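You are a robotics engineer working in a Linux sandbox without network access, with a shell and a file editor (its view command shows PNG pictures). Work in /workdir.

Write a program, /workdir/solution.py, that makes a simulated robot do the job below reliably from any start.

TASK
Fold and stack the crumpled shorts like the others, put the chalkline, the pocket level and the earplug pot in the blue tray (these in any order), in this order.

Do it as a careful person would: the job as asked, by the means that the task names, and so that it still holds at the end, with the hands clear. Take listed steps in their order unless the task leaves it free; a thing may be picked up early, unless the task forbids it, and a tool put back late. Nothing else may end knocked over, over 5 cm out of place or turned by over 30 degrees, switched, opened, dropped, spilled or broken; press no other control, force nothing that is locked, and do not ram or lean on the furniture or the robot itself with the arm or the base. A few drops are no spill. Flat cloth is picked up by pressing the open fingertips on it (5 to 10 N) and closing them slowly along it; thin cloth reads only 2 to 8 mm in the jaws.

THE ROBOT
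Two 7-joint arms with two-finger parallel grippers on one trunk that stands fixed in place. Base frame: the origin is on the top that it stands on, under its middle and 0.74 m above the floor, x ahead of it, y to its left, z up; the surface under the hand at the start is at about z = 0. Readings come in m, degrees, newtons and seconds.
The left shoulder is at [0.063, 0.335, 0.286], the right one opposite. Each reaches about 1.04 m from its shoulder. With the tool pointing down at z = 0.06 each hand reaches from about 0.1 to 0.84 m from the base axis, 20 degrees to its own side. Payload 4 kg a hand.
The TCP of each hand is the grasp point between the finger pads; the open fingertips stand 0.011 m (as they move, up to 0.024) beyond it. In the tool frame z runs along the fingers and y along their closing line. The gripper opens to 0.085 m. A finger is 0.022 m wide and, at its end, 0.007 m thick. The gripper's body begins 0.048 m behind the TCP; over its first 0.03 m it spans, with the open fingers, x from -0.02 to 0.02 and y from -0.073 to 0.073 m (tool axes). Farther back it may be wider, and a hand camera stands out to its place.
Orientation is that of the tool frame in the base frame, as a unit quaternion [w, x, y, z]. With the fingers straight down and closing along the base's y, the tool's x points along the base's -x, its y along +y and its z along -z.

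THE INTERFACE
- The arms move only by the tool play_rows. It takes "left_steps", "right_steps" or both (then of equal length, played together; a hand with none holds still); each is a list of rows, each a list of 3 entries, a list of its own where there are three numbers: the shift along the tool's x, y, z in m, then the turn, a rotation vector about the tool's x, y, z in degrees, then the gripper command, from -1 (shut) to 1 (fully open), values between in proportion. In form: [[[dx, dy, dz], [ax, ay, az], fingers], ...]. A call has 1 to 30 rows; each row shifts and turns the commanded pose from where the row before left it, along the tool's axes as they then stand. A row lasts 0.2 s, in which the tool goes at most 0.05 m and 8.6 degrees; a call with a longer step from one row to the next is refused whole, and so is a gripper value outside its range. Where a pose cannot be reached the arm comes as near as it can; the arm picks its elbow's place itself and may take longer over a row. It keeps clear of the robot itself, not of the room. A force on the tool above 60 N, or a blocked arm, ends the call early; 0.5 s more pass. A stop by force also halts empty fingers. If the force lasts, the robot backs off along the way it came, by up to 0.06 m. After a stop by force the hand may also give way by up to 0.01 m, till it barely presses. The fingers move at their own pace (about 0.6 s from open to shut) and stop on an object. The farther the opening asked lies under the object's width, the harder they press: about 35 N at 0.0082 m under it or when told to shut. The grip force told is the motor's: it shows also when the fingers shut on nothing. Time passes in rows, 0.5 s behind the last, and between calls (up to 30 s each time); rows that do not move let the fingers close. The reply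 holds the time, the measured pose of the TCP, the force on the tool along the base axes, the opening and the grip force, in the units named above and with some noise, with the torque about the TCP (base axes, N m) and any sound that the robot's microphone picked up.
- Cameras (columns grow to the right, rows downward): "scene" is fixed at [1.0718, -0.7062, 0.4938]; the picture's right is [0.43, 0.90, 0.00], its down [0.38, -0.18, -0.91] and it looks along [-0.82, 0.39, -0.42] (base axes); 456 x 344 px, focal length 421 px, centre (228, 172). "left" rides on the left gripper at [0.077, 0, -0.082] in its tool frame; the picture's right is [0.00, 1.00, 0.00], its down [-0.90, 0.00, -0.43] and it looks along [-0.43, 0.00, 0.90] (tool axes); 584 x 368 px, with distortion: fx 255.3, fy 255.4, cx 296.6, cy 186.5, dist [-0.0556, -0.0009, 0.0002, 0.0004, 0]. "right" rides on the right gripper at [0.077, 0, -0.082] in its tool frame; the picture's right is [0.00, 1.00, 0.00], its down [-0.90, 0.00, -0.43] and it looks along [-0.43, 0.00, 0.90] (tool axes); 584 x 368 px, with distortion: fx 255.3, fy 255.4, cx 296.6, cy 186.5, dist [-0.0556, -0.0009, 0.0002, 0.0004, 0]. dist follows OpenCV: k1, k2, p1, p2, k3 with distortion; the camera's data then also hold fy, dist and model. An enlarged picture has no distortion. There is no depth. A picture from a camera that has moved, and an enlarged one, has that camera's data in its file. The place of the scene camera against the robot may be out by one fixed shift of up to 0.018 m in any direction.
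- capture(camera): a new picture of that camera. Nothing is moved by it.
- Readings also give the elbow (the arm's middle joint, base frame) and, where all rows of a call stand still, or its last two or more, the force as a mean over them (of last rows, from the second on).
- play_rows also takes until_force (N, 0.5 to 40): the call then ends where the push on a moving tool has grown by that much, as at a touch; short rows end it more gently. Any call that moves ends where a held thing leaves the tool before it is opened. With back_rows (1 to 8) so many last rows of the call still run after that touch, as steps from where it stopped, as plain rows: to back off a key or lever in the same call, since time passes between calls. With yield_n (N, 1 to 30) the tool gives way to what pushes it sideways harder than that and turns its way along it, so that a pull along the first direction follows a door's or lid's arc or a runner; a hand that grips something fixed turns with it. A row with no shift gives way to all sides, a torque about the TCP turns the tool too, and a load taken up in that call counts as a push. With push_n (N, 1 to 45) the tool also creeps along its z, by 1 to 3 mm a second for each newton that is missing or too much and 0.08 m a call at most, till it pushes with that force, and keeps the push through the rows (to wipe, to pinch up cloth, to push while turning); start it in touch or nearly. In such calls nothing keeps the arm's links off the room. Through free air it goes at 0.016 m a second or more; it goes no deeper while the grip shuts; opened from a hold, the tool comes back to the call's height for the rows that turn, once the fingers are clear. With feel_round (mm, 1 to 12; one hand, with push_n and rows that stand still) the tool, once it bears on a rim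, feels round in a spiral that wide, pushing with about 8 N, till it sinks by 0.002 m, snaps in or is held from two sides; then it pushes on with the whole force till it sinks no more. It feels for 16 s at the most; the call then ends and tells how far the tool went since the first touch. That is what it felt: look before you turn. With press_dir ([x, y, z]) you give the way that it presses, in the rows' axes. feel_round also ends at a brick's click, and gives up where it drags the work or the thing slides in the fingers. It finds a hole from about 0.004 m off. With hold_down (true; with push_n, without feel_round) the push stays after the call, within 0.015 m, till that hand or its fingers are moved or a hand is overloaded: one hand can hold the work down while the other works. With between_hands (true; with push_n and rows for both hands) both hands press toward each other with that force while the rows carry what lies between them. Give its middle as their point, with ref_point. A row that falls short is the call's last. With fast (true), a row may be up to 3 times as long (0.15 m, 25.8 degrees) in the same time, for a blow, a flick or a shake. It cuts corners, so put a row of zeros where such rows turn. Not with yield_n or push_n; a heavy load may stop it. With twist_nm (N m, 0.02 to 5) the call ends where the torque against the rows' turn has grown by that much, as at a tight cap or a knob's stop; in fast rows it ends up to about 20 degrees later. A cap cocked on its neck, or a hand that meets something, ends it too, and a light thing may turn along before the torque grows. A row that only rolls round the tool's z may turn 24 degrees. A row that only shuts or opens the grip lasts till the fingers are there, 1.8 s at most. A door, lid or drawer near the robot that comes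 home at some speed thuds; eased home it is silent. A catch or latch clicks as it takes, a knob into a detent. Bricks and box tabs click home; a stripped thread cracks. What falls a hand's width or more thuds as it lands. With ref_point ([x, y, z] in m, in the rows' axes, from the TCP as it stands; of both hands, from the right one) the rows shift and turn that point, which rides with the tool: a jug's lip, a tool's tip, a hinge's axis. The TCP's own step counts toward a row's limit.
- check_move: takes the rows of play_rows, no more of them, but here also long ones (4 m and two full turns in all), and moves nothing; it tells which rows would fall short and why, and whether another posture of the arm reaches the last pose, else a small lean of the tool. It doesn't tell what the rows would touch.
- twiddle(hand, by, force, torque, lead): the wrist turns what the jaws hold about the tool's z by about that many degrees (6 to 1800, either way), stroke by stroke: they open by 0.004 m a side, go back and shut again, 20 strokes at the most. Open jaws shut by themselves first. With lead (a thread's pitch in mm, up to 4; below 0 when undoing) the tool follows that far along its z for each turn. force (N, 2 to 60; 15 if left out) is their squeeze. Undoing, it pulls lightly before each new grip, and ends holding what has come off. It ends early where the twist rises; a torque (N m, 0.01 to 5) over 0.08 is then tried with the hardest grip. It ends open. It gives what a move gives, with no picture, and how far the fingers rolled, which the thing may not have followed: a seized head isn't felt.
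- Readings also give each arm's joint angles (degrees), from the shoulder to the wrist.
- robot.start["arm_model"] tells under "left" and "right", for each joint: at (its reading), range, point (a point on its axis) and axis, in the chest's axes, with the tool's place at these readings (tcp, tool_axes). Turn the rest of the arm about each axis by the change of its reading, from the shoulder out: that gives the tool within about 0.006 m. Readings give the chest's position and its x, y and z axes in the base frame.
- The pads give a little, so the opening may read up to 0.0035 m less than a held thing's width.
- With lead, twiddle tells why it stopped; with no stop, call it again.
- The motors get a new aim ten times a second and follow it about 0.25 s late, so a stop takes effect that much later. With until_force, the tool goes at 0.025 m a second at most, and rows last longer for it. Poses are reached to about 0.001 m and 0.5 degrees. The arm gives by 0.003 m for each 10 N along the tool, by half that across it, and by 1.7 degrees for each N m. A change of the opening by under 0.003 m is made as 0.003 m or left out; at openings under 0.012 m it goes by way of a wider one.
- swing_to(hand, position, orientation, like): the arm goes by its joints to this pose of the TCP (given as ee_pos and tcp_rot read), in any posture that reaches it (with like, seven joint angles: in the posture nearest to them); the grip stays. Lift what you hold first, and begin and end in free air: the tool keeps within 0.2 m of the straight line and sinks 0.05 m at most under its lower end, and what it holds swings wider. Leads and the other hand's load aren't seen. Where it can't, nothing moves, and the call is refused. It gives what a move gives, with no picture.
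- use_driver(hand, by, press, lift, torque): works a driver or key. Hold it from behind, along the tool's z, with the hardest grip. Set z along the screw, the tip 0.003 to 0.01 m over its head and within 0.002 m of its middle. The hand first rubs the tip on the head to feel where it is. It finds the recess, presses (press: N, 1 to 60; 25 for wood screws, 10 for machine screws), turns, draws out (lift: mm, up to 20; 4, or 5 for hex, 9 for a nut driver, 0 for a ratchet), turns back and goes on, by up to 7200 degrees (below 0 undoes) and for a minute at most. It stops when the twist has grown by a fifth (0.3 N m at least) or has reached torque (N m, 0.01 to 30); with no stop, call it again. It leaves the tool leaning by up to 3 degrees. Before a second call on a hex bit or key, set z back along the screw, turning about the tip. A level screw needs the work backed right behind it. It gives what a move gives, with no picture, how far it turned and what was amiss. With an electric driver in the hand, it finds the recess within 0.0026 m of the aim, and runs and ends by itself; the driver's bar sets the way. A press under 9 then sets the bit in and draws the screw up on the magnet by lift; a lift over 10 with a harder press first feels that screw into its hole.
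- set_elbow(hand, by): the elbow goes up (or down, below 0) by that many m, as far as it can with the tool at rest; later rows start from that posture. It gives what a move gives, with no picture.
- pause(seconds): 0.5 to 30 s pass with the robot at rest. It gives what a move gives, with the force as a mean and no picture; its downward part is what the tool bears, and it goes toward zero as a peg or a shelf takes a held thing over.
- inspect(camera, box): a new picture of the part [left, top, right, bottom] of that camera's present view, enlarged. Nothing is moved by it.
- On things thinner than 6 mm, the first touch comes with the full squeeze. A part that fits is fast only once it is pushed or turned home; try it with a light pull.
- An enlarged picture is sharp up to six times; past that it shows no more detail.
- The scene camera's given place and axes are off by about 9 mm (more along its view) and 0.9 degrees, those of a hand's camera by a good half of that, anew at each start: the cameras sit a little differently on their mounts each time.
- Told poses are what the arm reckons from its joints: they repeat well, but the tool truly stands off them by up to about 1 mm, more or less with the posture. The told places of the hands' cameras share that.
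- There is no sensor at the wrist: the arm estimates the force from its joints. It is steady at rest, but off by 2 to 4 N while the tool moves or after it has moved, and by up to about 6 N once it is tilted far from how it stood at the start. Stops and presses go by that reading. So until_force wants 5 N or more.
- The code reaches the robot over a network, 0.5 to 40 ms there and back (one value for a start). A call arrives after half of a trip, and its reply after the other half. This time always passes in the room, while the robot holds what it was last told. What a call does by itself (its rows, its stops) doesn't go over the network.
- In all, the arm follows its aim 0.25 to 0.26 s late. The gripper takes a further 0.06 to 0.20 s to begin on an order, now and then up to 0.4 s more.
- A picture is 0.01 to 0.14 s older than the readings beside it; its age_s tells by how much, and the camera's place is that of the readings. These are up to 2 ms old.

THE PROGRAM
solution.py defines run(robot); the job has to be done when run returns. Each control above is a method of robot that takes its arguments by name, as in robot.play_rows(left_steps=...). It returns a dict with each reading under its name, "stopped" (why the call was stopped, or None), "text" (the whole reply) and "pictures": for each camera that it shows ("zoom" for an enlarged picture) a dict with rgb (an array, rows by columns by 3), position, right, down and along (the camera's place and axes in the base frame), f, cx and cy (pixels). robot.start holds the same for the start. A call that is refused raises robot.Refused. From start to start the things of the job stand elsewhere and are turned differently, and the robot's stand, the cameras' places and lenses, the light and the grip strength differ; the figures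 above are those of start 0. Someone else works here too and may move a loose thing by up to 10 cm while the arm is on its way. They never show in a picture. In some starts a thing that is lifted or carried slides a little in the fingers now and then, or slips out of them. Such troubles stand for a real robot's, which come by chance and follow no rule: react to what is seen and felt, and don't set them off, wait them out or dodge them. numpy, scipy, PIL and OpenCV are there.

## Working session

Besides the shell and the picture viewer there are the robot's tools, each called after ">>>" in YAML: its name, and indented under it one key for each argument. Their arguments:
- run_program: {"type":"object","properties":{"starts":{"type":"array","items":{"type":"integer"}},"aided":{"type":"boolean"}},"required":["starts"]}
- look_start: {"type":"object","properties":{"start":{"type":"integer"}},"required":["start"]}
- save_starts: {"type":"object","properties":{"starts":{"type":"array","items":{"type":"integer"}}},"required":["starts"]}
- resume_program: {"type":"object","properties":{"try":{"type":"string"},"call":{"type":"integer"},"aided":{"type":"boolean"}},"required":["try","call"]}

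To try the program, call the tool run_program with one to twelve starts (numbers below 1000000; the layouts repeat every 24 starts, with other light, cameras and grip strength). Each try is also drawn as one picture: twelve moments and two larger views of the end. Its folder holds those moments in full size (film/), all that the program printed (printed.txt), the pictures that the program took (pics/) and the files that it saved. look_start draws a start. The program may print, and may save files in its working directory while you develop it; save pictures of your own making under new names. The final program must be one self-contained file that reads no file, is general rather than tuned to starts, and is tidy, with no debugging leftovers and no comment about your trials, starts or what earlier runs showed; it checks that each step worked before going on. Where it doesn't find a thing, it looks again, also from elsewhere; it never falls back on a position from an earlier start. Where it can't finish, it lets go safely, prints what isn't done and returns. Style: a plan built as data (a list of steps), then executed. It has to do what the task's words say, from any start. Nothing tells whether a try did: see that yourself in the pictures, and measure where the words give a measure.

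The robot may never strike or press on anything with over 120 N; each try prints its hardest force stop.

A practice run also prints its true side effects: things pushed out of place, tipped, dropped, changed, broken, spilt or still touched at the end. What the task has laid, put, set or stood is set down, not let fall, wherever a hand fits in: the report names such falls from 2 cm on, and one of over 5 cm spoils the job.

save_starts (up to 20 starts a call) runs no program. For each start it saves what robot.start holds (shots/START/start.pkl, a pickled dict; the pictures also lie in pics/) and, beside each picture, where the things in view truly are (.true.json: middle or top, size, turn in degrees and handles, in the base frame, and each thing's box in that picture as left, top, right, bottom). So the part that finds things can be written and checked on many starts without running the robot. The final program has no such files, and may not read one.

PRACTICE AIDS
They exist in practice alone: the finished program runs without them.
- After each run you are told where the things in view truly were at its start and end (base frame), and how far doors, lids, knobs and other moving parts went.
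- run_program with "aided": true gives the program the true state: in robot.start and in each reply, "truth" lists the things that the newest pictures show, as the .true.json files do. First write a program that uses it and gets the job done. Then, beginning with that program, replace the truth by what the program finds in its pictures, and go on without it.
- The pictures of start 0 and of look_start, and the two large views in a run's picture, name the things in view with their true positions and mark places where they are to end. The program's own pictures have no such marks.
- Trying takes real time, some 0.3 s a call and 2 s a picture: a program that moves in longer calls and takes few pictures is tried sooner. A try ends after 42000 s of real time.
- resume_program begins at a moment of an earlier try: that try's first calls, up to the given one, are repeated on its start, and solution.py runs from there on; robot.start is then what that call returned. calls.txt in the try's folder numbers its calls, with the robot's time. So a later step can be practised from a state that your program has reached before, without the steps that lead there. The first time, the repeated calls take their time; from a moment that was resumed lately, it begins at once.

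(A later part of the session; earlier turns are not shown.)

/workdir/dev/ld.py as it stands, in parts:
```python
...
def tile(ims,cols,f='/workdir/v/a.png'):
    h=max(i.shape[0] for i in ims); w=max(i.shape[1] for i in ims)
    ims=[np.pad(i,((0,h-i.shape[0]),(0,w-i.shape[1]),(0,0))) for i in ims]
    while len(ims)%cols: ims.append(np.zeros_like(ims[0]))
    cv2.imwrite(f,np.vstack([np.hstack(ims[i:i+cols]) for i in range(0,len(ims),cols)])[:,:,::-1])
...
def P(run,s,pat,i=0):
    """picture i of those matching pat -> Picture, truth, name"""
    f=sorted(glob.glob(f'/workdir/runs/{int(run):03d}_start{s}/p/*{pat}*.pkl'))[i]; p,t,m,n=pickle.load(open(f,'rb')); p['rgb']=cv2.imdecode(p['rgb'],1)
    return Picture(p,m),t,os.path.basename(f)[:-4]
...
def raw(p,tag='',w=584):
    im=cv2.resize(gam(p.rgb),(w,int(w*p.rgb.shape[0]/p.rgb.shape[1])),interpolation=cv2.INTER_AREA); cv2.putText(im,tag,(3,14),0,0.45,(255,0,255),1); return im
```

```bash
cd /workdir; cat src/a_geometry.py src/b_camera.py src/c_map.py
```

```text
"""Folds the crumpled shorts onto the pile, then puts three small things in the blue tray.

Lengths are in m and angles in degrees, in the base frame: x ahead, y to the left, z up from the table.
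"""
from collections import namedtuple
from contextlib import suppress

import cv2
import numpy as np
from scipy import ndimage as ndi
from scipy.spatial.transform import Rotation as Rot, Slerp

HANDS = ('left', 'right')
SHOULDER = {'left': np.array([0.063, 0.335, 0.286]), 'right': np.array([0.063, -0.335, 0.286])}
CAMERA = np.array([0.077, 0.0, -0.082])     # a hand's camera, in the tool's axes
CAMERA_TILT = 25.5
WIDE_OPEN = 0.085
HOVER = 0.2                                 # height of the fingertips for a last look, and for swings

# The shorts, laid flat.
WAIST = 0.37
BAND = 0.04                                 # from the waist's edge to the waistband's seam
LENGTH = 0.46
HEM = 0.255                                 # width of a leg
FLARE = 0.10                                # how much farther out a hem's corner lies than the waist's
SIDE = float(np.hypot(LENGTH, FLARE))
CROSS_FOLD = 0.268                          # from the waist's edge
FOLDED_THICKNESS = 0.016


class Trouble(Exception):
    """A step did not work; it may be tried again."""


class Unfolded(Trouble):
    """The shorts do not lie as the earlier steps should have left them."""


# ---------------------------------------------------------------- geometry

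def unit(v):
    v = np.asarray(v, float)
    return v / (np.linalg.norm(v) + 1e-12)


def dist(a, b):
    return float(np.linalg.norm(np.asarray(a, float) - b))


def azimuth(v):
    return float(np.degrees(np.arctan2(v[1], v[0])))


def heading(angle):
    return np.array([np.cos(np.radians(angle)), np.sin(np.radians(angle))])


def left_of(v):
    return np.array([-v[1], v[0]])


def wrap(angle, span=360):
    return (angle + span / 2) % span - span / 2


def at(xy, z):
    return np.array([xy[0], xy[1], z], float)


def mix(a, b, share):
    return np.asarray(a, float) * (1 - share) + np.asarray(b, float) * share


def fit_line(points, way):
    """A point on the line through most of the points, and its direction, turned to run with way."""
    line = cv2.fitLine(np.asarray(points, 'f4') * 1000, cv2.DIST_HUBER, 1.5, 0.01, 0.001).ravel().astype(float)
    return line[2:] / 1000, line[:2] * np.sign(line[:2] @ way)


def box_distances(points, centre, way, half_length, half_width):
    """The distances of points from a rectangle that lies along way; below zero inside it."""
    local = np.abs((points - centre) @ np.array([way, left_of(way)]).T) - [half_length, half_width]
    return np.linalg.norm(np.maximum(local, 0), axis=1) + np.minimum(local.max(1), 0)


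# ---------------------------------------------------------------- pictures

# Corners of one open finger, in the tool's axes.
FINGER = np.array([(x * side, y, z) for side in (1, -1) for x, y, z in
                   [(0.012, 0.041, 0.012), (0.012, 0.051, 0.012), (0.014, 0.062, -0.02), (0.021, 0.075, -0.04),
                    (0.021, 0.030, -0.045), (0.021, 0.075, -0.065), (0.021, 0.020, -0.065)]])


class Picture:
    """A picture with its camera's place; mount is the correction of that place."""

    def __init__(self, data, mount=np.zeros(6)):
        self.rgb = np.ascontiguousarray(data['rgb'])
        self.K = np.array([[data['f'], 0, data['cx']], [0, data.get('fy', data['f']), data['cy']], [0, 0, 1.0]])
        self.lens = np.array(data.get('dist', np.zeros(5)), float)
        self.told = (np.array(data['position'], float),
                     np.array([data['right'], data['down'], data['along']], float).T)
        self.eye, self.axes = self.placed(mount)
        self.logs = np.log(cv2.GaussianBlur(self.rgb.astype('f4'), (0, 0), 0.9) + 2)
        self.wood = self.table_colour()

    def placed(self, mount):
        eye, axes = self.told
        return eye + axes @ mount[3:], axes @ Rot.from_rotvec(mount[:3]).as_matrix()

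    def pixels(self, points):
        """Columns and rows of base-frame points; far outside the picture for those behind the camera."""
        p = (np.asarray(points, float) - self.eye) @ self.axes
        u, v = (p[..., i] / np.maximum(p[..., 2], 1e-3) for i in (0, 1))
        r2 = u * u + v * v
        k1, k2, p1, p2 = self.lens[:4]
        s = 1 + k1 * r2 + k2 * r2 * r2
        col = (u * s + 2 * p1 * u * v + p2 * (r2 + 2 * u * u)) * self.K[0, 0] + self.K[0, 2]
        row = (v * s + 2 * p2 * u * v + p1 * (r2 + 2 * v * v)) * self.K[1, 1] + self.K[1, 2]
        return np.where(r2 > 3, -999, col), np.where(r2 > 3, -999, row)

    def table_colour(self):
        """The colour of the wood, to which other colours are referred."""
        red, green, blue = np.moveaxis(self.logs, -1, 0)
        warm = (red - blue > 0.2) & (red - green < 0.5) & (green - blue < 0.8) & (self.rgb.max(-1) < 250)
        warm &= green >= np.percentile(green[warm], 50) if warm.any() else False
        return np.median(self.logs[warm], 0) if warm.any() else self.logs.mean((0, 1))

    def unhidden(self):
        """1 where the hand's own open fingers don't hide the view."""
        mask = np.ones(self.rgb.shape[:2], 'u1')
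        eye, axes = self.told
        tool = axes @ Rot.from_euler('zx', (-90, CAMERA_TILT), degrees=True).as_matrix()
        for side in (1, -1):
            p = ((FINGER * [1, side, 1] - CAMERA) @ tool.T + eye - self.eye) @ self.axes
            hull = cv2.convexHull((p / p[:, 2:] @ self.K.T)[:, :2].astype('i4'))
            cv2.fillConvexPoly(mask, hull, 0)
        return cv2.erode(mask, np.ones((9, 9), 'u1'), borderValue=0)

    def rays(self, pixels):
        """Unit rays through pixels, in the camera's own axes."""
        uv = cv2.undistortPoints(np.asarray(pixels, float).reshape(-1, 1, 2), self.K, self.lens)[:, 0]
        rays = np.c_[uv, np.ones(len(uv))]
        return rays / np.linalg.norm(rays, axis=1, keepdims=True)


def fit_mount(pictures):
    """How a hand camera sits off its told place (turn, shift), from features seen in several of its pictures."""
    sift = cv2.SIFT_create(1500, contrastThreshold=0.02)
    features = []
    for picture in pictures:
        grey = cv2.cvtColor(picture.rgb, cv2.COLOR_RGB2GRAY)
        keys, marks = sift.detectAndCompute(cv2.createCLAHE(2.0, (4, 4)).apply(grey), None)
        features.append((np.array([k.pt for k in keys]), marks))
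    pairs = []
    for i, (where_i, marks_i) in enumerate(features):
        for j, (where_j, marks_j) in enumerate(features[:i]):
            found = [(a.queryIdx, a.trainIdx) for a, b in cv2.BFMatcher().knnMatch(marks_i, marks_j, k=2)
                     if a.distance < 0.78 * b.distance and dist(where_i[a.queryIdx], where_j[a.trainIdx]) > 4]
            if len(found) > 4 and dist(pictures[i].eye, pictures[j].eye) > 0.08:
                a, b = np.array(found).T
                pairs.append((i, j, pictures[i].rays(where_i[a]), pictures[j].rays(where_j[b])))

    def misses(mount):
        places = [picture.placed(mount) for picture in pictures]
        out = []
        for i, j, rays_i, rays_j in pairs:
            base = unit(places[j][0] - places[i][0])
            a, b = rays_i @ places[i][1].T, rays_j @ places[j][1].T
            across_a, across_b = np.cross(base, a), np.cross(base, b)
            spread = np.sqrt((across_a ** 2).sum(1) + (across_b ** 2).sum(1) + 1e-4)
            out.append((across_a * b).sum(1) / spread * pictures[i].K[0, 0])
        return np.concatenate(out)

    mount = np.zeros(6)
    usual = np.array([0.008] * 3 + [0.005] * 3)
    for scale in np.geomspace(4, 0.4, 25) if pairs else []:
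        now = misses(mount)
        slopes = np.stack([(misses(mount + 0.01 * step) - now) / 0.01 for step in np.diag(usual)], 1)
        weights = 1 / (scale * (1 + (now / scale) ** 2)) ** 2
        weighted = slopes.T * weights
        mount -= usual * np.linalg.solve(weighted @ slopes + np.eye(6), weighted @ now + mount / usual)
    return mount


class Map:
    """A picture laid on the level plane at height z; rows run along x and columns along y."""

    def __init__(self, picture, z, low, high, step=0.002):
        self.low, self.step, self.z = np.asarray(low, float), step, z
        x, y = np.meshgrid(*(np.arange(a, b, step) for a, b in zip(low, high)), indexing='ij')
        self.xy = np.stack([x, y], -1)
        col, row = (a.astype('f4') for a in picture.pixels(np.stack([x, y, np.full_like(x, z)], -1)))
        self.seen = cv2.remap(picture.unhidden(), col, row, cv2.INTER_NEAREST) > 0
        logs = np.log(cv2.remap(picture.rgb, col, row, cv2.INTER_LINEAR) + 2.0)
        self.light = logs.mean(-1)
        logs = cv2.remap(picture.logs - picture.wood, col, row, cv2.INTER_LINEAR)
        self.red, self.blue, self.bright = logs[..., 0] - logs[..., 1], logs[..., 2] - logs[..., 1], logs[..., 1]

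    def sample(self, layer, points):
        cells = (np.asarray(points, float) - self.low) / self.step
        return ndi.map_coordinates(layer.astype('f4'), np.moveaxis(cells, -1, 0), order=1)

    def inside(self, polygon, margin=0.0):
        cells = np.round((np.asarray(polygon) - self.low) / self.step)[:, ::-1].astype('i4')
        mask = cv2.fillPoly(np.zeros(self.seen.shape, 'u1'), [cells], 1)
        return cv2.distanceTransform(1 - mask, cv2.DIST_L2, 5) * self.step <= margin

    def wood(self):
        return self.seen & (np.abs(self.red) < 0.085) & (np.abs(self.blue) < 0.16) & (self.bright > -0.9)

    def cloth(self):
        return self.seen & (self.red < -0.085) & (self.red + self.blue < -0.01) & (self.blue < 0.17)

    def orange(self):
        return (self.red > 0.24) & (self.blue < -0.22)

    def white(self):
        return (np.abs(self.red + 0.1) < 0.1) & (np.abs(self.blue - 0.22) < 0.13) & (self.bright > -0.45)

    def cut_off(self, patch):
        """The length over which a patch borders on what is not seen."""
        return (ndi.binary_dilation(patch, iterations=2) & ~self.seen).sum() * self.step / 2

    def patches(self, mask, least_area):
        """The connected patches of a mask, filled, the largest first."""
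        labels, _ = ndi.label(ndi.binary_opening(mask, iterations=2))
        areas = np.bincount(labels.ravel())[1:] * self.step ** 2
        return [ndi.binary_fill_holes(labels == 1 + i) for i in np.argsort(-areas) if areas[i] >= least_area]

    def outline(self, patch):
        """Points 2 mm apart round a patch, counterclockwise."""
        cells = max(cv2.findContours(patch.astype('u1'), cv2.RETR_EXTERNAL, cv2.CHAIN_APPROX_NONE)[0], key=len)
        points = ndi.gaussian_filter1d(self.low + cells[:, 0, ::-1] * self.step, 1.0, axis=0, mode='wrap')
        if cv2.contourArea(points.astype('f4'), True) < 0:
            points = points[::-1]
        loop = np.vstack([points, points[:1]])
        run = np.r_[0, np.cumsum(np.linalg.norm(np.diff(loop, axis=0), axis=1))]
        return np.stack([np.interp(np.arange(0, run[-1], 0.002), run, c) for c in loop.T], 1)
```

```bash
cd /workdir; cat src/d_cloth.py
```

```text
# ---------------------------------------------------------------- what the pictures show

Corner = namedtuple('Corner', 'tip inward angle index')
Pile = namedtuple('Pile', 'corner away outline')    # where its two folds meet; the way from waist to fold
Item = namedtuple('Item', 'centre way outline')


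class Shape:
    """A piece of cloth as one picture shows it."""

    def __init__(self, view, patch):
        self.view, self.outline = view, view.outline(patch)
        self.area = patch.sum() * view.step ** 2
        self.middle = (self.outline.min(0) + self.outline.max(0)) / 2
        self.radius = float(np.linalg.norm(self.outline - self.middle, axis=1).max())
        self.whole = view.cut_off(patch) < 0.03

    def corners(self, arm=14, widest=140):
        """The convex corners; arm is the number of outline points to either side that make one."""
        def towards(far, near):
            way = np.roll(self.outline, -far, 0) - np.roll(self.outline, -near, 0)
            return np.degrees(np.arctan2(way[:, 1], way[:, 0]))

        blunt = (towards(-arm, 0) - towards(arm, 0)) % 360
        angle = (towards(-arm, -2) - towards(arm, 2)) % 360
        inward = towards(arm, 2) + angle / 2
        sharpest = (blunt == ndi.minimum_filter1d(blunt, 2 * arm + 1, mode='wrap')) & (blunt < widest)
        return [Corner(self.outline[i], heading(inward[i]), angle[i], i) for i in np.flatnonzero(sharpest)]

    def corner_near(self, point, within, arm=14):
        near = [c for c in self.corners(arm) if dist(c.tip, point) < within]
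        return min(near, key=lambda c: dist(c.tip, point) + c.angle * 4e-4, default=None)

    def between(self, first, second):
        """The outline counterclockwise from one corner to another."""
        return np.roll(self.outline, -first.index, 0)[:(second.index - first.index) % len(self.outline) + 1]

    def seam(self, edge):
        """How plainly the waistband's dark seam runs alongside a stretch of the outline."""
        edge = ndi.gaussian_filter1d(edge, 4, axis=0, mode='nearest')
        along = edge[12:] - edge[:-12]
        inward = along[:, ::-1] * [-1, 1] / np.linalg.norm(along, axis=1, keepdims=True)
        depths = np.arange(BAND - 0.016, BAND + 0.012, 0.001)
        light = self.view.sample(self.view.light, edge[6:-6, None] + inward[:, None] * depths[:, None])
        light = ndi.uniform_filter1d(light, 13, axis=0)
        return float(np.median((np.minimum(light[:, :-8], light[:, 8:]) - light[:, 4:-4]).max(1)))

    def waist(self):
        """The two corners of the waistband, the left one first, if all of it lies free."""
        found = []
        for first in self.corners():
            for second in self.corners():
                edge, span = self.between(first, second), dist(first.tip, second.tip)
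                if WAIST - 0.04 < span < WAIST + 0.025 and len(edge) * 0.002 < 1.13 * span:
                    found.append((self.seam(edge), first, second))
        seam, first, second = max(found, key=lambda f: f[0], default=(0, None, None))
        if seam < 0.025:
            return None
        way = azimuth(second.tip - first.tip)
        ends = first._replace(inward=heading(way + 48)), second._replace(inward=heading(way + 132))
        return sorted(ends, key=lambda c: -c.tip[1])


def as_pile(shape):
    """The shape as a pile of folded shorts, or None if it lacks the two straight, square folds."""
    for corner in shape.corners(40, 105):
        if corner.inward @ heading(135) > 0.9:
            run = np.roll(shape.outline, -corner.index, 0)
            cross, centre = run[8:115], run[-115:-8]
            (p, across), (q, away) = fit_line(cross, [0, 1]), fit_line(centre, [1, 0])
            bent = np.abs(np.r_[(cross - p) @ left_of(across), (centre - q) @ left_of(away)])
            if np.percentile(bent, 85) < 0.004 and abs(across @ away) < 0.1:
                meeting = q + away * ((p - q) @ left_of(across)) / (away @ left_of(across))
                return Pile(meeting, unit(away - left_of(across)), shape.outline)
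    return None


def table_edge(view):
    """How far ahead the table ends."""
    top = ndi.binary_opening(view.wood() | view.cloth(), np.ones((15, 15)))
    ends = [np.flatnonzero(column)[-1] for column in top.T if column.any()]
    return float(view.low[0] + np.median(ends) * view.step)


class Kind(namedtuple('Kind', 'name length width height')):
    """One of the small things, with its size as it lies."""

    def colours(self, view):
        if self.name == 'chalkline':
            return (view.red > 0.5) & (view.blue > -0.12)
        if self.name == 'pocket level':
            return (view.blue < -0.42) & (view.red < 0.2)
        white = ndi.binary_opening(view.white(), iterations=round(0.002 / view.step))
        return ndi.binary_closing(view.orange() | white, iterations=round(0.006 / view.step))

    def find(self, view):
        """The patch of this thing's colours that is most nearly of its size, or None."""
        found = []
        for patch in view.patches(self.colours(view) & view.seen, 0.4 * self.length * self.width):
            outline = view.outline(patch)
            centre, sides, turn = cv2.minAreaRect((outline * 1000).astype('f4'))
            misfit = abs(np.log(max(sides) / 1000 / self.length)) + abs(np.log(min(sides) / 1000 / self.width))
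            lit = self is not POT or (view.orange() | (view.bright > 0))[patch].mean() > 0.4
            if misfit < 0.75 and lit and view.cut_off(patch) < 0.01:
                found.append((misfit, Item(np.array(centre) / 1000, self.way(view, patch), outline)))
        return min(found, key=lambda f: f[0], default=(0, None))[1]

    def way(self, view, patch):
        """The direction in which the thing lies; None for a pot that stands."""
        if self.length > self.width:
            return np.linalg.eigh(np.cov(view.xy[patch].T))[1][:, 1]
        body = view.orange() & patch
        if body.sum() < 0.5 * patch.sum():
            return None
        return heading(cv2.minAreaRect((view.xy[body] * 1000).astype('f4'))[2])


CHALKLINE = Kind('chalkline', 0.082, 0.050, 0.028)
LEVEL = Kind('pocket level', 0.090, 0.032, 0.020)
POT = Kind('earplug pot', 0.042, 0.042, 0.040)
KINDS = (CHALKLINE, LEVEL, POT)
TRAY_RIM, TRAY_FLOOR, TRAY_WALL = 0.049, 0.013, 0.005


class Tray(namedtuple('Tray', 'centre way half')):
    """The tray; half holds half its inner length and width."""

    @classmethod
    def find(cls, view):
        blue = ndi.binary_opening(view.seen & (view.blue > 0.42) & (view.red < -0.24))
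        for patch in view.patches(ndi.binary_dilation(blue, iterations=12), 0.025):
            centre, sides, turn = cv2.minAreaRect((view.xy[blue & patch] * 1000).astype('f4'))
            half = np.array(sorted(sides, reverse=True)) / 2000 - TRAY_WALL
            if view.cut_off(blue & patch) < 0.02:
                return cls(np.array(centre) / 1000, heading(turn + 90 * (sides[1] > sides[0])), half)
        return None

    def point(self, along, across):
        return self.centre + self.way * along + left_of(self.way) * across

    def walls(self, out=0.0):
        ends = [self.point(*((self.half + out) * signs)) for signs in ((1, 1), (-1, 1), (-1, -1), (1, -1), (1, 1))]
        return np.concatenate([np.linspace(a, b, 40) for a, b in zip(ends, ends[1:])])

    def holds(self, item):
        return bool(box_distances(item.outline, self.centre, self.way, *self.half).max() < TRAY_WALL + 0.002)
```

```bash
cd /workdir; cat src/e_arms.py src/f_job.py
```

```text
# ---------------------------------------------------------------- the arms

Pose = namedtuple('Pose', 'tcp axes yaw')           # yaw: the direction in which the camera stands out
UPPER_ARM, FOREARM, WRIST = 0.421, 0.314, 0.31


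def tool_axes(yaw, lean=(0, 0)):
    """The tool's axes with the fingers down, then leaned so that they point toward +x and +y by these angles."""
    tilt = Rot.from_rotvec([lean[1], -lean[0], 0], degrees=True)
    return (tilt * Rot.from_euler('z', yaw, degrees=True)).as_matrix() @ np.diag([1.0, -1.0, -1.0])


def fingertip(opening):
    """How far the fingertips stand beyond the TCP."""
    return float(np.interp(opening, [0.025, 0.04, 0.06, 0.085], [0.024, 0.0228, 0.019, 0.011]))


def outward(hand, point):
    return azimuth(np.asarray(point[:2]) - SHOULDER[hand][:2])


def reaches(hand, pose):
    wrist = pose.tcp - WRIST * pose.axes[:, 2] - SHOULDER[hand]
    span = np.linalg.norm(wrist)
    if not 0.285 < span < 0.712:
        return False
    along = (UPPER_ARM ** 2 - FOREARM ** 2 + span ** 2) / (2 * span)
    up = unit([0, 0, 1] - wrist * wrist[2] / span ** 2)
    elbow = along * wrist / span + np.sqrt(UPPER_ARM ** 2 - along ** 2) * up
    return unit(wrist - elbow) @ pose.axes[:, 2] > np.cos(np.radians(104))


def pose_at(tip, yaw, lean=(0, 0), opening=0.0, back=0.0):
    """The pose with the fingertips at tip, or so far back from it along the fingers."""
    axes = tool_axes(yaw, lean)
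    return Pose(np.asarray(tip, float) - (fingertip(opening) + back) * axes[:, 2], axes, yaw)


def reach_to(hand, tip, yaw, lean=(0, 0), way=None, opening=0.0, back=0.0):
    """Like pose_at, but leaned further (along way, else outward) only as far as it must be."""
    way = heading(outward(hand, tip)) if way is None else way
    for more in sorted(range(-60, 100), key=abs):
        pose = pose_at(tip, yaw, lean + way * more, opening, back)
        if reaches(hand, pose):
            return pose
    raise Trouble(f'the {hand} hand cannot reach {np.round(tip, 2)}')


def yaws_across(hand, point, closing):
    """The yaws within the wrist's range at which the fingers close along the direction closing."""
    out = outward(hand, point)
    return [out + turn for turn in (wrap(closing + side - out) for side in (90, -90)) if abs(turn) < 155]


class Arms:
    def __init__(self, robot):
        self.robot, self.readings = robot, robot.start
        self.opening = dict.fromkeys(HANDS, WIDE_OPEN)
        self.yaw = dict.fromkeys(HANDS, 0.0)
        self.mount = {hand: np.zeros(6) for hand in HANDS}

    def call(self, control, **arguments):
        reply = getattr(self.robot, control)(**arguments)
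        if 'left_ee_pos' in reply:
            self.readings = reply
        return reply

    def pose(self, hand):
        w, x, y, z = self.readings[hand + '_tcp_rot']
        return Pose(np.array(self.readings[hand + '_ee_pos'], float), Rot.from_quat([x, y, z, w]).as_matrix(),
                    self.yaw[hand])

    def tip(self, hand):
        pose = self.pose(hand)
        return pose.tcp + fingertip(self.width(hand)) * pose.axes[:, 2]

    def width(self, hand):
        return self.readings[hand + '_width']

    def row(self, hand, shift=(0.0, 0.0, 0.0), turn=(0.0, 0.0, 0.0)):
        return [list(map(float, shift)), list(map(float, turn)), 2 * float(self.opening[hand]) / WIDE_OPEN - 1]

    def play(self, rows, **options):
        """Plays the rows of each hand. True if they ended at a touch that was asked for."""
        for first in range(0, len(next(iter(rows.values()))), 30):
            steps = {hand + '_steps': rows[hand][first:first + 30] for hand in rows}
            stopped = self.call('play_rows', **steps, **options)['stopped']
            if stopped and 'until_force' in options and 'force' in stopped:
                return True
            if stopped:
                raise Trouble(stopped)
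        return False

    def move(self, paths, speed=0.22, **options):
        """Takes each hand through its list of poses, all hands in step. True if it ended at a touch."""
        paths = {hand: [self.pose(hand), *poses] for hand, poses in paths.items()}
        places = {hand: np.array([p.tcp for p in poses]) for hand, poses in paths.items()}
        turns = {hand: Rot.from_matrix([p.axes for p in poses]) for hand, poses in paths.items()}
        needs = [np.linalg.norm(np.diff(p, axis=0), axis=1) / (0.2 * speed) for p in places.values()]
        needs += [np.degrees((r[:-1].inv() * r[1:]).magnitude()) / 8.2 for r in turns.values()]
        knots = np.r_[0, np.cumsum(np.max(needs, 0) + 1e-4)]
        times = np.linspace(0, knots[-1], int(np.ceil(knots[-1])) + 1)
        rows = {}
        for hand in paths:
            place = np.stack([np.interp(times, knots, c) for c in places[hand].T], 1)
            turn = Slerp(knots, turns[hand])(times)
            back = turn[:-1].inv()
            steps = zip(back.apply(np.diff(place, axis=0)), (back * turn[1:]).as_rotvec(degrees=True))
            rows[hand] = [self.row(hand, *step) for step in steps]
            self.yaw[hand] = paths[hand][-1].yaw
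        touched = self.play(rows, **options)
        for hand in paths:
            if not touched and dist(self.pose(hand).tcp, places[hand][-1]) > 0.025:
                raise Trouble(f'the {hand} arm fell short')
        return touched

    def route(self, hand, stops):
        """Poses that take the fingertips from where they are through the stops, each a (point, yaw)."""
        stops = [(self.tip(hand), self.yaw[hand]), *stops]
        return [reach_to(hand, mix(a, b, share), float(mix(yaw_a, yaw_b, share)))
                for (a, yaw_a), (b, yaw_b) in zip(stops, stops[1:]) for share in (0.25, 0.5, 0.75, 1)]

    def shifted(self, hand, by):
        pose = self.pose(hand)
        return pose._replace(tcp=pose.tcp + by)

    def fingers(self, hands, opening, rows=2):
        self.opening.update(dict.fromkeys(hands, opening))
        self.play({hand: [self.row(hand)] * rows for hand in hands})

    def withdraw(self, hands, height=HOVER):
        """Draws empty hands back along their fingers and up to a height, and opens them."""
        paths = {}
        for hand in hands:
            back = self.shifted(hand, [0, 0, 0.03] - 0.04 * self.pose(hand).axes[:, 2])
            tip = back.tcp + 0.024 * back.axes[:, 2]
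            paths[hand] = [back, reach_to(hand, at(tip, max(height, tip[2])), back.yaw)]
        self.move(paths)
        self.fingers(hands, WIDE_OPEN)

    def swing(self, hand, pose):
        """Goes through free air to a pose, with the elbow up and the joints well within their ranges."""
        side = 1 if hand == 'right' else -1
        out = outward(hand, pose.tcp - WRIST * pose.axes[:, 2])
        x, y, z, w = Rot.from_matrix(pose.axes).as_quat().tolist()
        like = [side * out, 30, 0, 80, 0, 70, side * float(np.clip(wrap(pose.yaw - out), -170, 170))]
        reply = self.call('swing_to', hand=hand, position=pose.tcp.tolist(), orientation=[w, x, y, z], like=like)
        self.yaw[hand] = pose.yaw
        if reply['stopped']:
            raise Trouble(reply['stopped'])

    def picture(self, hand):
        return Picture(self.call('capture', camera=hand)['pictures'][hand], self.mount[hand])

    def look(self, hand, place, height, yaws=(0, 40, -40, 80, -80, 130, -130), tilts=(10, 0, 22)):
        """A picture from above a place; tilt is the angle by which the camera looks back toward its hand."""
        for yaw in yaws:
            for tilt in tilts:
                axes = tool_axes(yaw, heading(yaw) * (CAMERA_TILT - tilt))
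                pose = Pose(at(place, height) - axes @ CAMERA, axes, yaw)
                if reaches(hand, pose) and abs(wrap(yaw - outward(hand, place))) < 150:
                    try:
                        self.swing(hand, pose)
                    except self.robot.Refused:
                        continue
                    return self.picture(hand)
        raise Trouble(f'the {hand} camera cannot get over {np.round(place, 2)}')


# ---------------------------------------------------------------- the job's state, and looking

# Views that calibrate a hand's camera: distance from the middle of its side of the table, yaw, slant.
SURVEY = [(0.45, 70, 5), (0.60, 0, 20), (0.45, -70, 5), (0.36, 0, -18), (0.66, 0, 8)]
SIDE_MIDDLE = {'left': np.array([0.5, 0.17, 0.0]), 'right': np.array([0.5, -0.52, 0.0])}
ASIDE = {'left': ([0.42, 0.52, 0.30], 0), 'right': ([0.42, -0.58, 0.30], 0)}


class Job:
    """What has been seen so far, and the looking that keeps it up to date."""

    def __init__(self, robot):
        self.arms = Arms(robot)
        self.pile = self.tray = self.edge = None
        self.shorts_at = None           # the middle of the shorts
        self.lane = None                # y of the line along which they are spread
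        self.held_last = None           # where the corner by which they last hung was let go
        self.waist_corner = None        # the waist's outer corner once they are folded lengthwise
        self.hangs = 0
        self.items = {}

    def step_aside(self, hand):
        pose = reach_to(hand, *ASIDE[hand])
        if dist(self.arms.pose(hand).tcp, pose.tcp) > 0.03:
            self.arms.swing(hand, pose)

    def shapes(self, picture, z, centre, reach):
        """The pieces of cloth round a place, apart from the pile, the largest first."""
        view = Map(picture, z, np.asarray(centre) - reach, np.asarray(centre) + reach)
        cloth = view.cloth() & ~view.inside(self.pile.outline, 0.008)
        return [Shape(view, patch) for patch in view.patches(cloth, 0.002)]

    def see_shorts(self, height=0.6, back=0.02):
        """The shorts from above; where they are not wholly in view, it looks again from elsewhere."""
        self.step_aside('left')
        place = self.shorts_at
        for _ in range(3):
            picture = self.arms.look('right', place - [back, 0], height, tilts=(11, 0, 22))
            shapes = [s for s in self.shapes(picture, 0.006, place, 0.5) if s.area > 0.02]
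            if shapes:
                place = self.shorts_at = shapes[0].middle
                if shapes[0].whole:
                    return shapes[0]
            height, back = min(height + 0.1, 0.64), back + 0.02
        raise Unfolded('the shorts are not wholly in view')

    def see_corner(self, hand, corner, arm=14):
        """The corner once more, from where the hand hovers over it."""
        for shape in self.shapes(self.arms.picture(hand), 0.005, corner.tip, 0.14):
            seen = shape.corner_near(corner.tip, 0.02, arm)
            if seen:
                return corner._replace(tip=seen.tip)
        return None

    def see_pile(self):
        """The pile from above."""
        middle = self.pile.outline.mean(0)
        for shift, height in ((0.0, 0.45), (-0.05, 0.55)):
            picture = self.arms.look('left', middle + [shift, -0.03], height)
            piles = find_piles(picture)
            if piles:
                self.pile = min(piles, key=lambda p: dist(p.corner, self.pile.corner))
                return picture
        raise Trouble('the pile is not seen')


def find_piles(picture):
    view = Map(picture, 0.026, [0.1, -0.6], [0.9, 0.8])
    piles = [as_pile(Shape(view, patch)) for patch in view.patches(view.cloth(), 0.04)]
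    return [pile for pile in piles if pile]


def find_things(picture):
    view = Map(picture, 0.026, [0.03, -0.5], [0.6, 0.6])
    found = {kind: kind.find(view) for kind in KINDS}
    return {kind: item for kind, item in found.items() if item}


def survey(job):
    """Calibrates both cameras and finds the pile, the shorts, the table's edge and room to spread the shorts."""
    arms, pictures = job.arms, {hand: [] for hand in HANDS}
    for hand in HANDS:
        for distance, yaw, slant in SURVEY:
            tilt = Rot.from_euler('y', -slant, degrees=True).as_matrix()
            axes = tilt @ tool_axes(yaw, heading(yaw) * CAMERA_TILT)
            arms.swing(hand, Pose(SIDE_MIDDLE[hand] + distance * tilt[:, 2] - axes @ CAMERA, axes, yaw))
            pictures[hand].append(arms.picture(hand))
        arms.mount[hand] = fit_mount(pictures[hand])
        for picture in pictures[hand]:
            picture.eye, picture.axes = picture.placed(arms.mount[hand])
        job.step_aside(hand)
    piles = [pile for picture in pictures['left'][::-1] + pictures['right'][::-1] for pile in find_piles(picture)]
    if not piles:
        raise Trouble('no pile of folded shorts is seen')
    job.pile = piles[0]
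    job.edge = table_edge(Map(job.see_pile(), 0.0, job.pile.corner - 0.2, job.pile.corner + 0.25))
    shapes = [s for picture in pictures['right'] for s in job.shapes(picture, 0.03, SIDE_MIDDLE['right'][:2], 0.5)]
    if not shapes:
        raise Trouble('no crumpled shorts are seen')
    job.shorts_at = max(shapes, key=lambda s: s.area).middle
    job.items = find_things(arms.look('left', job.pile.corner - [0.38, -0.05], 0.5))
    job.lane = job.pile.corner[1] - WAIST / 2 - FLARE - 0.035
    for item in job.items.values():
        down_the_legs = np.clip((item.outline[:, 0] - (job.edge - 0.5)) / LENGTH, 0, 1)
        job.lane = min(job.lane, float(np.min(item.outline[:, 1] - WAIST / 2 - FLARE * down_the_legs - 0.008)))
```

```bash
cd /workdir; cat src/g_fold.py src/i_plan.py
```

```text
# ---------------------------------------------------------------- folding

Pinch = namedtuple('Pinch', 'place closing yaw opening roll', defaults=(0.04, 0.0))
# For each time that the shorts are hung by one corner: where the way into the cloth from that corner is turned to.
TWISTS = [215, -30, 180, -150, 250, 0]
# Ways to take up all four layers at the open side: closing against the length, opening, depth from the edge, roll.
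SIDE_PINCHES = [(90, 0.06, 0.022, 6), (0, 0.07, 0.028, 0), (45, 0.07, 0.03, 4)]


def corner_pinch(hand, corner, yaw):
    """Closes along the corner's middle line, one finger on the table and one on the cloth."""
    place, closing = corner.tip + 0.012 * corner.inward, azimuth(corner.inward)
    return Pinch(place, closing, min(yaws_across(hand, place, closing), key=lambda y: abs(y - yaw)))


def pinch_pose(hand, pinch, height):
    """The pose of a pinch with the lowest edge of the open fingers at a height."""
    lean = heading(pinch.closing) * pinch.roll
    pose = reach_to(hand, at(pinch.place, 0.005), pinch.yaw, lean, heading(pinch.yaw), pinch.opening)
    sag = np.abs(pose.axes[2, :2]) @ [0.011, pinch.opening / 2 + 0.007]
    return pose._replace(tcp=pose.tcp + [0, 0, height + sag - 0.005])


def hover(job, pinches):
    for hand, pinch in pinches.items():
        job.arms.swing(hand, reach_to(hand, at(pinch.place, 0.0), pinch.yaw, opening=WIDE_OPEN, back=HOVER))


def take_up(job, pinches, surface=0.0, push=7):
    """Presses the open fingertips on the cloth and shuts them along it."""
    arms = job.arms
    arms.opening.update({hand: pinch.opening for hand, pinch in pinches.items()})
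    arms.move({hand: [pinch_pose(hand, p, surface + z) for z in (0.08, 0.03)] for hand, p in pinches.items()})
    arms.move({hand: [pinch_pose(hand, p, surface + 0.008)] for hand, p in pinches.items()}, speed=0.1)
    rows = {hand: [arms.row(hand, (1e-4 * way, 0, 0)) for way in (1, -1)] for hand in pinches}
    arms.opening.update(dict.fromkeys(pinches, 0.0))
    arms.play({hand: rows[hand] + [arms.row(hand, (1e-4 * way, 0, 0)) for way in (1, -1, 1, -1)] for hand in pinches},
              push_n=push)
    check_hold(job, pinches)


def check_hold(job, hands):
    for hand in hands:
        if job.arms.width(hand) < 0.0008:
            raise Trouble(f'the {hand} hand holds no cloth')


def take_corners(job, corners, yaws, arm=14):
    """Hovers over corners, makes sure that they are still there and pinches them."""
    hover(job, {hand: corner_pinch(hand, corner, yaws[hand]) for hand, corner in corners.items()})
    seen = {hand: job.see_corner(hand, corner, arm) for hand, corner in corners.items()}
    if None in seen.values():
        raise Trouble('a corner of the shorts is no longer where it was seen')
    take_up(job, {hand: corner_pinch(hand, corner, yaws[hand]) for hand, corner in seen.items()})


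def carry(job, stops, speed=0.2):
    """Carries pinched cloth through each hand's stops."""
    job.arms.move({hand: job.arms.route(hand, stops[hand]) for hand in stops}, speed)
    check_hold(job, stops)


def release(job, hands):
    job.arms.fingers(hands, 0.035, rows=3)
    job.arms.withdraw(hands)


def draw_taut(job, most):
    """Moves the hands apart till the cloth between them pulls, and gives their distance."""
    arms = job.arms
    apart = arms.tip('left') - arms.tip('right')
    more = unit(apart) * (most - np.linalg.norm(apart)) / 2
    arms.move({'left': [arms.shifted('left', more)], 'right': [arms.shifted('right', -more)]}, 0.025, until_force=6)
    check_hold(job, HANDS)
    return dist(arms.tip('left'), arms.tip('right'))


def corner_to_hang_by(job, shorts):
    """The squarest corner that lies on the table, which is where two views agree; or the one held before."""
    if job.hangs % 2 and (again := shorts.corner_near(job.held_last, 0.07)):
        return again, 14
    height = min(0.17 + 1.35 * shorts.radius, 0.6)
    first, second = (job.see_shorts(height, back).corners(10) for back in (0.0, 0.1))
    if not first or not second:
        raise Trouble('the shorts show no corner')
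    other = [c for c in first if job.held_last is None or dist(c.tip, job.held_last) > 0.07] or first
    return min(other, key=lambda c: abs(c.angle - 90) + 2000 * min(dist(c.tip, d.tip) for d in second)), 10


def hang_out(job, shorts):
    """Lifts the shorts by one corner till they hang free, turns them and trails them onto the table."""
    arms, x = job.arms, job.edge - 0.24
    corner, arm = corner_to_hang_by(job, shorts)
    take_corners(job, {'right': corner}, {'right': azimuth(corner.inward) - 90}, arm)
    top = [x, job.lane - 0.325, 0.66]
    yaw = arms.yaw['right'] + TWISTS[job.hangs % len(TWISTS)] - azimuth(corner.inward)
    yaw = outward('right', top) + np.clip(wrap(yaw - outward('right', top) - 20) + 20, -163, 163)
    job.hangs += 1
    job.held_last = np.array([x, job.lane + 0.235])
    job.shorts_at = np.array([x, job.lane - 0.06])
    carry(job, {'right': [(arms.tip('right') + [-0.02, 0.02, 0.15], arms.yaw['right']), (top, yaw),
                          ([x, job.lane - 0.145, 0.31], yaw), ([x, job.lane + 0.175, 0.05], yaw),
                          (at(job.held_last, 0.012), yaw)]}, speed=0.24)
    release(job, ['right'])


def free_waistband(job):
    for _ in TWISTS:
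        shorts = job.see_shorts()
        if shorts.waist():
            return
        hang_out(job, shorts)
    raise Trouble('the waistband does not come free')


def spread(job):
    """Hangs the shorts by both waist corners and draws them flat over the table's edge. The right hand holds on."""
    arms = job.arms
    waist = job.see_shorts().waist()
    if not waist:
        raise Unfolded('the waistband does not lie free')
    job.step_aside('right')
    take_corners(job, dict(zip(HANDS, waist)), {'left': -40, 'right': -100})
    side = {'left': 0.5, 'right': -0.5}
    job.shorts_at = np.array([job.edge - 0.25, job.lane])
    carry(job, {hand: [(arms.tip(hand) + [0, 0, 0.1], arms.yaw[hand]),
                       ([job.edge - 0.1, job.lane + side[hand] * 0.3, 0.52], -90)] for hand in HANDS}, speed=0.24)
    span = min(draw_taut(job, WAIST + 0.01), WAIST - 0.01) - 0.006
    path = [(0.05, 0.48, 0), (0.06, 0.12, 0), (-0.05, 0.07, 40), (-0.47, 0.012, 90)]
    carry(job, {hand: [([job.edge + x, job.lane + side[hand] * span, z], -90 - side[hand] * turn)
                       for x, z, turn in path] for hand in HANDS})
    if span < WAIST - 0.055:
        raise Unfolded('the hands did not hold the ends of the waistband')


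def join_waist_corners(job):
    """Lets go of the left waist corner and lays the right one on it."""
    arms = job.arms
    if arms.opening['right'] > 0:
        raise Unfolded('the waistband has been let go')
    inward = heading(-45)
    corner = Corner(arms.tip('left')[:2] - 0.028 * inward, inward, 90, 0)
    release(job, ['left'])
    corner = job.see_corner('left', corner) or corner
    job.waist_corner = corner.tip
    job.step_aside('left')
    lay_corner(job, 'right', corner.tip + 0.022 * inward, 90, 0.1)


def lay_corner(job, hand, goal, turn, height):
    """Carries a pinched corner in a low arc to a goal, turning it on the way, and lets it go."""
    start, yaw = job.arms.tip(hand), job.arms.yaw[hand]
    carry(job, {hand: [(at(mix(start[:2], goal, share), z), yaw + turn * share)
                       for share, z in ((0.28, height), (0.7, height + 0.01), (1, 0.017))]})
    release(job, [hand])


def hem_corners(job, shorts):
    """The outer hem corners of the leg that lies underneath and of the one that swings out on top."""
    waist = job.waist_corner
    lower = shorts.corner_near(waist + [LENGTH, FLARE], 0.09)
    ends = [c for c in shorts.corners(14, 125) if SIDE - 0.08 < dist(c.tip, waist) < SIDE + 0.05]
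    upper = min(ends, key=lambda c: azimuth(c.tip - waist), default=None)
    if not lower or not upper or not any(abs(dist(c.tip, upper.tip) - HEM) < 0.04 for c in ends):
        raise Unfolded('the legs do not lie flat')
    return lower, upper


def join_hems(job):
    """Lays the hem corner of the upper leg on that of the lower one."""
    lower, upper = hem_corners(job, job.see_shorts())
    turn = wrap(azimuth(lower.inward) + 180 - azimuth(upper.inward))
    take_corners(job, {'right': upper}, {'right': 30})
    job.shorts_at = job.waist_corner + [LENGTH / 2, -0.05]
    lay_corner(job, 'right', lower.tip + 0.012 * lower.inward, turn, 0.12)


def measure_half(job, shorts):
    """The way down the legs, and the two ends of the line where the lengthwise fold is to be folded across."""
    outline, waist = shorts.outline, job.waist_corner
    outer, inner = (shorts.corner_near(waist - [0, y], 0.06) for y in (0, WAIST / 2))
    if not outer or not inner or not 0.088 < shorts.area < 0.135:
        raise Unfolded('the shorts do not lie folded lengthwise')
    point, way = fit_line(np.roll(outline, -inner.index, 0)[10:130], [1, 0])
    along, across = ((outline - point) @ np.array([way, left_of(way)]).T).T
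    along -= np.percentile(along[(across > 0.02) & (across < 0.16) & (along < 0)], 30)
    if not (LENGTH - 0.04 < along.max() < LENGTH + 0.04 and 0.24 < np.ptp(across) < 0.33):
        raise Unfolded('the lengthwise fold is not of the right size')
    line = np.flatnonzero(np.abs(along - CROSS_FOLD) < 0.004)
    return way, outline[line[np.argmin(across[line])]], outline[line[np.argmax(across[line])]]


def stack(job):
    """Lifts the half-folded shorts at the cross fold and lays them on the pile, legs under and waist on top."""
    arms = job.arms
    job.step_aside('right')
    job.see_pile()
    for against, opening, depth, roll in SIDE_PINCHES:
        way, closed_end, open_end = measure_half(job, job.see_shorts())
        across = left_of(way)
        pinches = {}
        for hand, place, closing, yaw, more in (
                ('left', open_end - depth * across, azimuth(way) - against, -45, (opening, roll)),
                ('right', closed_end + 0.02 * across, azimuth(way), -90, (0.05, 0))):
            yaw = min(yaws_across(hand, place, closing), key=lambda y: abs(y - yaw + 1))
            pinches[hand] = Pinch(place, closing, yaw, *more)
        hover(job, dict(reversed(pinches.items())))
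        take_up(job, pinches, surface=0.004)
        if arms.width('left') > 0.0048:
            break
        release(job, HANDS)
    else:
        raise Trouble('not all layers come up at the open side')
    lay_on_pile(job, azimuth(way), (arms.tip('right')[:2] - closed_end) @ across)


def lay_on_pile(job, lay, margin):
    """Lays the shorts, held at the cross fold, on the pile; margin is from the right hand to the centre fold."""
    arms, pile = job.arms, job.pile
    top = 2 * FOLDED_THICKNESS
    offsets = {'right': margin, 'left': margin + dist(arms.tip('left'), arms.tip('right'))}
    path = [(0.28, 0.31), (0.275, 0.245), (0.23, 0.175), (0.05, 0.03), (0.015, 0.016)]
    stops = {}
    for hand in HANDS:
        end = pile.corner + left_of(pile.away) * offsets[hand]
        yaw = arms.yaw[hand] + azimuth(pile.away) - lay
        stops[hand] = [(arms.tip(hand) + [0, 0, 0.3], arms.yaw[hand])]
        stops[hand] += [(at(end - pile.away * short, top + z), yaw) for short, z in path]
    carry(job, {hand: stops[hand][:2] for hand in HANDS})
    carry(job, {hand: stops[hand][2:] for hand in HANDS}, speed=0.15)
    release(job, HANDS)


def check_stack(job):
    job.step_aside('right')
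    job.arms.look('left', job.pile.outline.mean(0) + [0, -0.03], 0.45)


# ---------------------------------------------------------------- the plan

Step = namedtuple('Step', 'name action arguments', defaults=((),))
FOLDING = [
    Step('free the waistband of the crumpled shorts', free_waistband),
    Step('spread the shorts', spread),
    Step('lay waist corner on waist corner', join_waist_corners),
    Step('lay hem on hem', join_hems),
    Step('fold the shorts across, onto the pile', stack),
    Step('see that they lie like the others', check_stack),
]
PLAN = [
    Step('look over the table', survey),
    *FOLDING,
    *[Step(f'put the {kind.name} in the blue tray', stow, (kind,)) for kind in KINDS],
    Step('take the hands clear', stand_clear),
]
TRIES = 3                       # of one step in a row
FRESH_STARTS = 3                # of the folding as a whole


def lower_load(job):
    """Lowers a held thing where it is, and trails held cloth onto the free part of the table."""
    arms = job.arms
    holding = [hand for hand in HANDS if arms.readings[hand + '_grip_force'] > 5 and arms.width(hand) > 0.0008]
    tips = {hand: arms.tip(hand) for hand in holding}
    if any(arms.width(hand) > 0.02 for hand in holding):
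        arms.move({hand: [arms.shifted(hand, [0, 0, -tips[hand][2]])] for hand in holding}, 0.025, until_force=6)
    elif any(tip[2] > 0.06 for tip in tips.values()):
        shift = job.lane - np.mean([tip[1] for tip in tips.values()])
        job.shorts_at = np.array([job.edge - 0.25, job.lane])
        carry(job, {hand: [(point, arms.yaw[hand]) for point in
                           (at(tip, max(tip[2], 0.35)), [job.edge - 0.12, tip[1] + shift, 0.35],
                            [job.edge - 0.38, tip[1] + shift, 0.015])] for hand, tip in tips.items()})


def let_go(job):
    """Sets down whatever is held, opens the hands and raises them."""
    arms = job.arms
    with suppress(Trouble, arms.robot.Refused):
        lower_load(job)
    for hand in HANDS:
        if arms.opening[hand] < WIDE_OPEN or arms.tip(hand)[2] < 0.12:
            with suppress(Trouble, arms.robot.Refused):
                arms.fingers([hand], float(np.clip(arms.width(hand) + 0.012, 0.035, WIDE_OPEN)), rows=3)
                arms.withdraw([hand])
            with suppress(Trouble, arms.robot.Refused):
                arms.fingers([hand], WIDE_OPEN)


def run(robot):
    job = Job(robot)
    index = tries = fresh_starts = 0
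    while index < len(PLAN):
        step = PLAN[index]
        try:
            step.action(job, *step.arguments)
            index, tries = index + 1, 0
        except (Trouble, robot.Refused) as trouble:
            let_go(job)
            tries += 1
            if step in FOLDING and (isinstance(trouble, Unfolded) or tries == TRIES) and fresh_starts < FRESH_STARTS:
                index, tries, fresh_starts = PLAN.index(FOLDING[0]), 0, fresh_starts + 1
            elif tries == TRIES:
                print(f'Stopped: {trouble}. Not done: ' + '; '.join(s.name for s in PLAN[index:]) + '.')
                return
```

```bash
cd /workdir; cat > /tmp/t.py <<'E'
exec(open('/workdir/dev/ld.py').read())
ims=[]
for s in (1,0):
  for i in (0,1,2):
    p,t,n=P(11,s,'see_shorts',i)
    ims.append(raw(p,n,480))
    print(n,p.eye)
tile(ims,3)
E
python3 /tmp/t.py; for s in 0 2 3 4 5 8 12 13 16 19 21; do grep -h "pile \[" runs/011_start$s/log.txt | cut -c1-80; done
```

```text
012_right_free_waistband-see_shorts [ 0.574 -0.66   0.598]
013_right_corner_to_hang_by-see_shorts [ 0.592 -0.644  0.355]
014_right_corner_to_hang_by-see_shorts [ 0.492 -0.654  0.353]
012_right_free_waistband-see_shorts [ 0.489 -0.705  0.609]
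013_right_corner_to_hang_by-see_shorts [ 0.51  -0.702  0.361]
014_right_corner_to_hang_by-see_shorts [ 0.412 -0.705  0.36 ]
 80.8 pile [ 0.628 -0.004] edge 0.678 lane -0.324 shorts [ 0.516 -0.704] {'chalk
 70.5 pile [0.68  0.146] edge 0.732 lane -0.174 shorts [ 0.549 -0.554] {'chalkli
 80.3 pile [ 0.674 -0.053] edge 0.730 lane -0.373 shorts [ 0.569 -0.743] {'chalk
 81.4 pile [ 0.682 -0.157] edge 0.732 lane -0.477 shorts [ 0.558 -0.797] {'chalk
 70.5 pile [0.682 0.144] edge 0.734 lane -0.176 shorts [ 0.568 -0.521] {'chalkli
 81.1 pile [ 0.677 -0.054] edge 0.735 lane -0.374 shorts [ 0.574 -0.757] {'chalk
 71.1 pile [0.66  0.063] edge 0.728 lane -0.257 shorts [ 0.53  -0.528] {'chalkli
 70.2 pile [0.678 0.143] edge 0.730 lane -0.177 shorts [ 0.551 -0.532] {'chalkli
 70.3 pile [0.678 0.145] edge 0.730 lane -0.175 shorts [ 0.494 -0.49 ] {'chalkli
 80.3 pile [0.68  0.046] edge 0.730 lane -0.274 shorts [ 0.507 -0.56 ] {'chalkli
 81.5 pile [ 0.582 -0.057] edge 0.632 lane -0.377 shorts [ 0.398 -0.745] {'chalk
```

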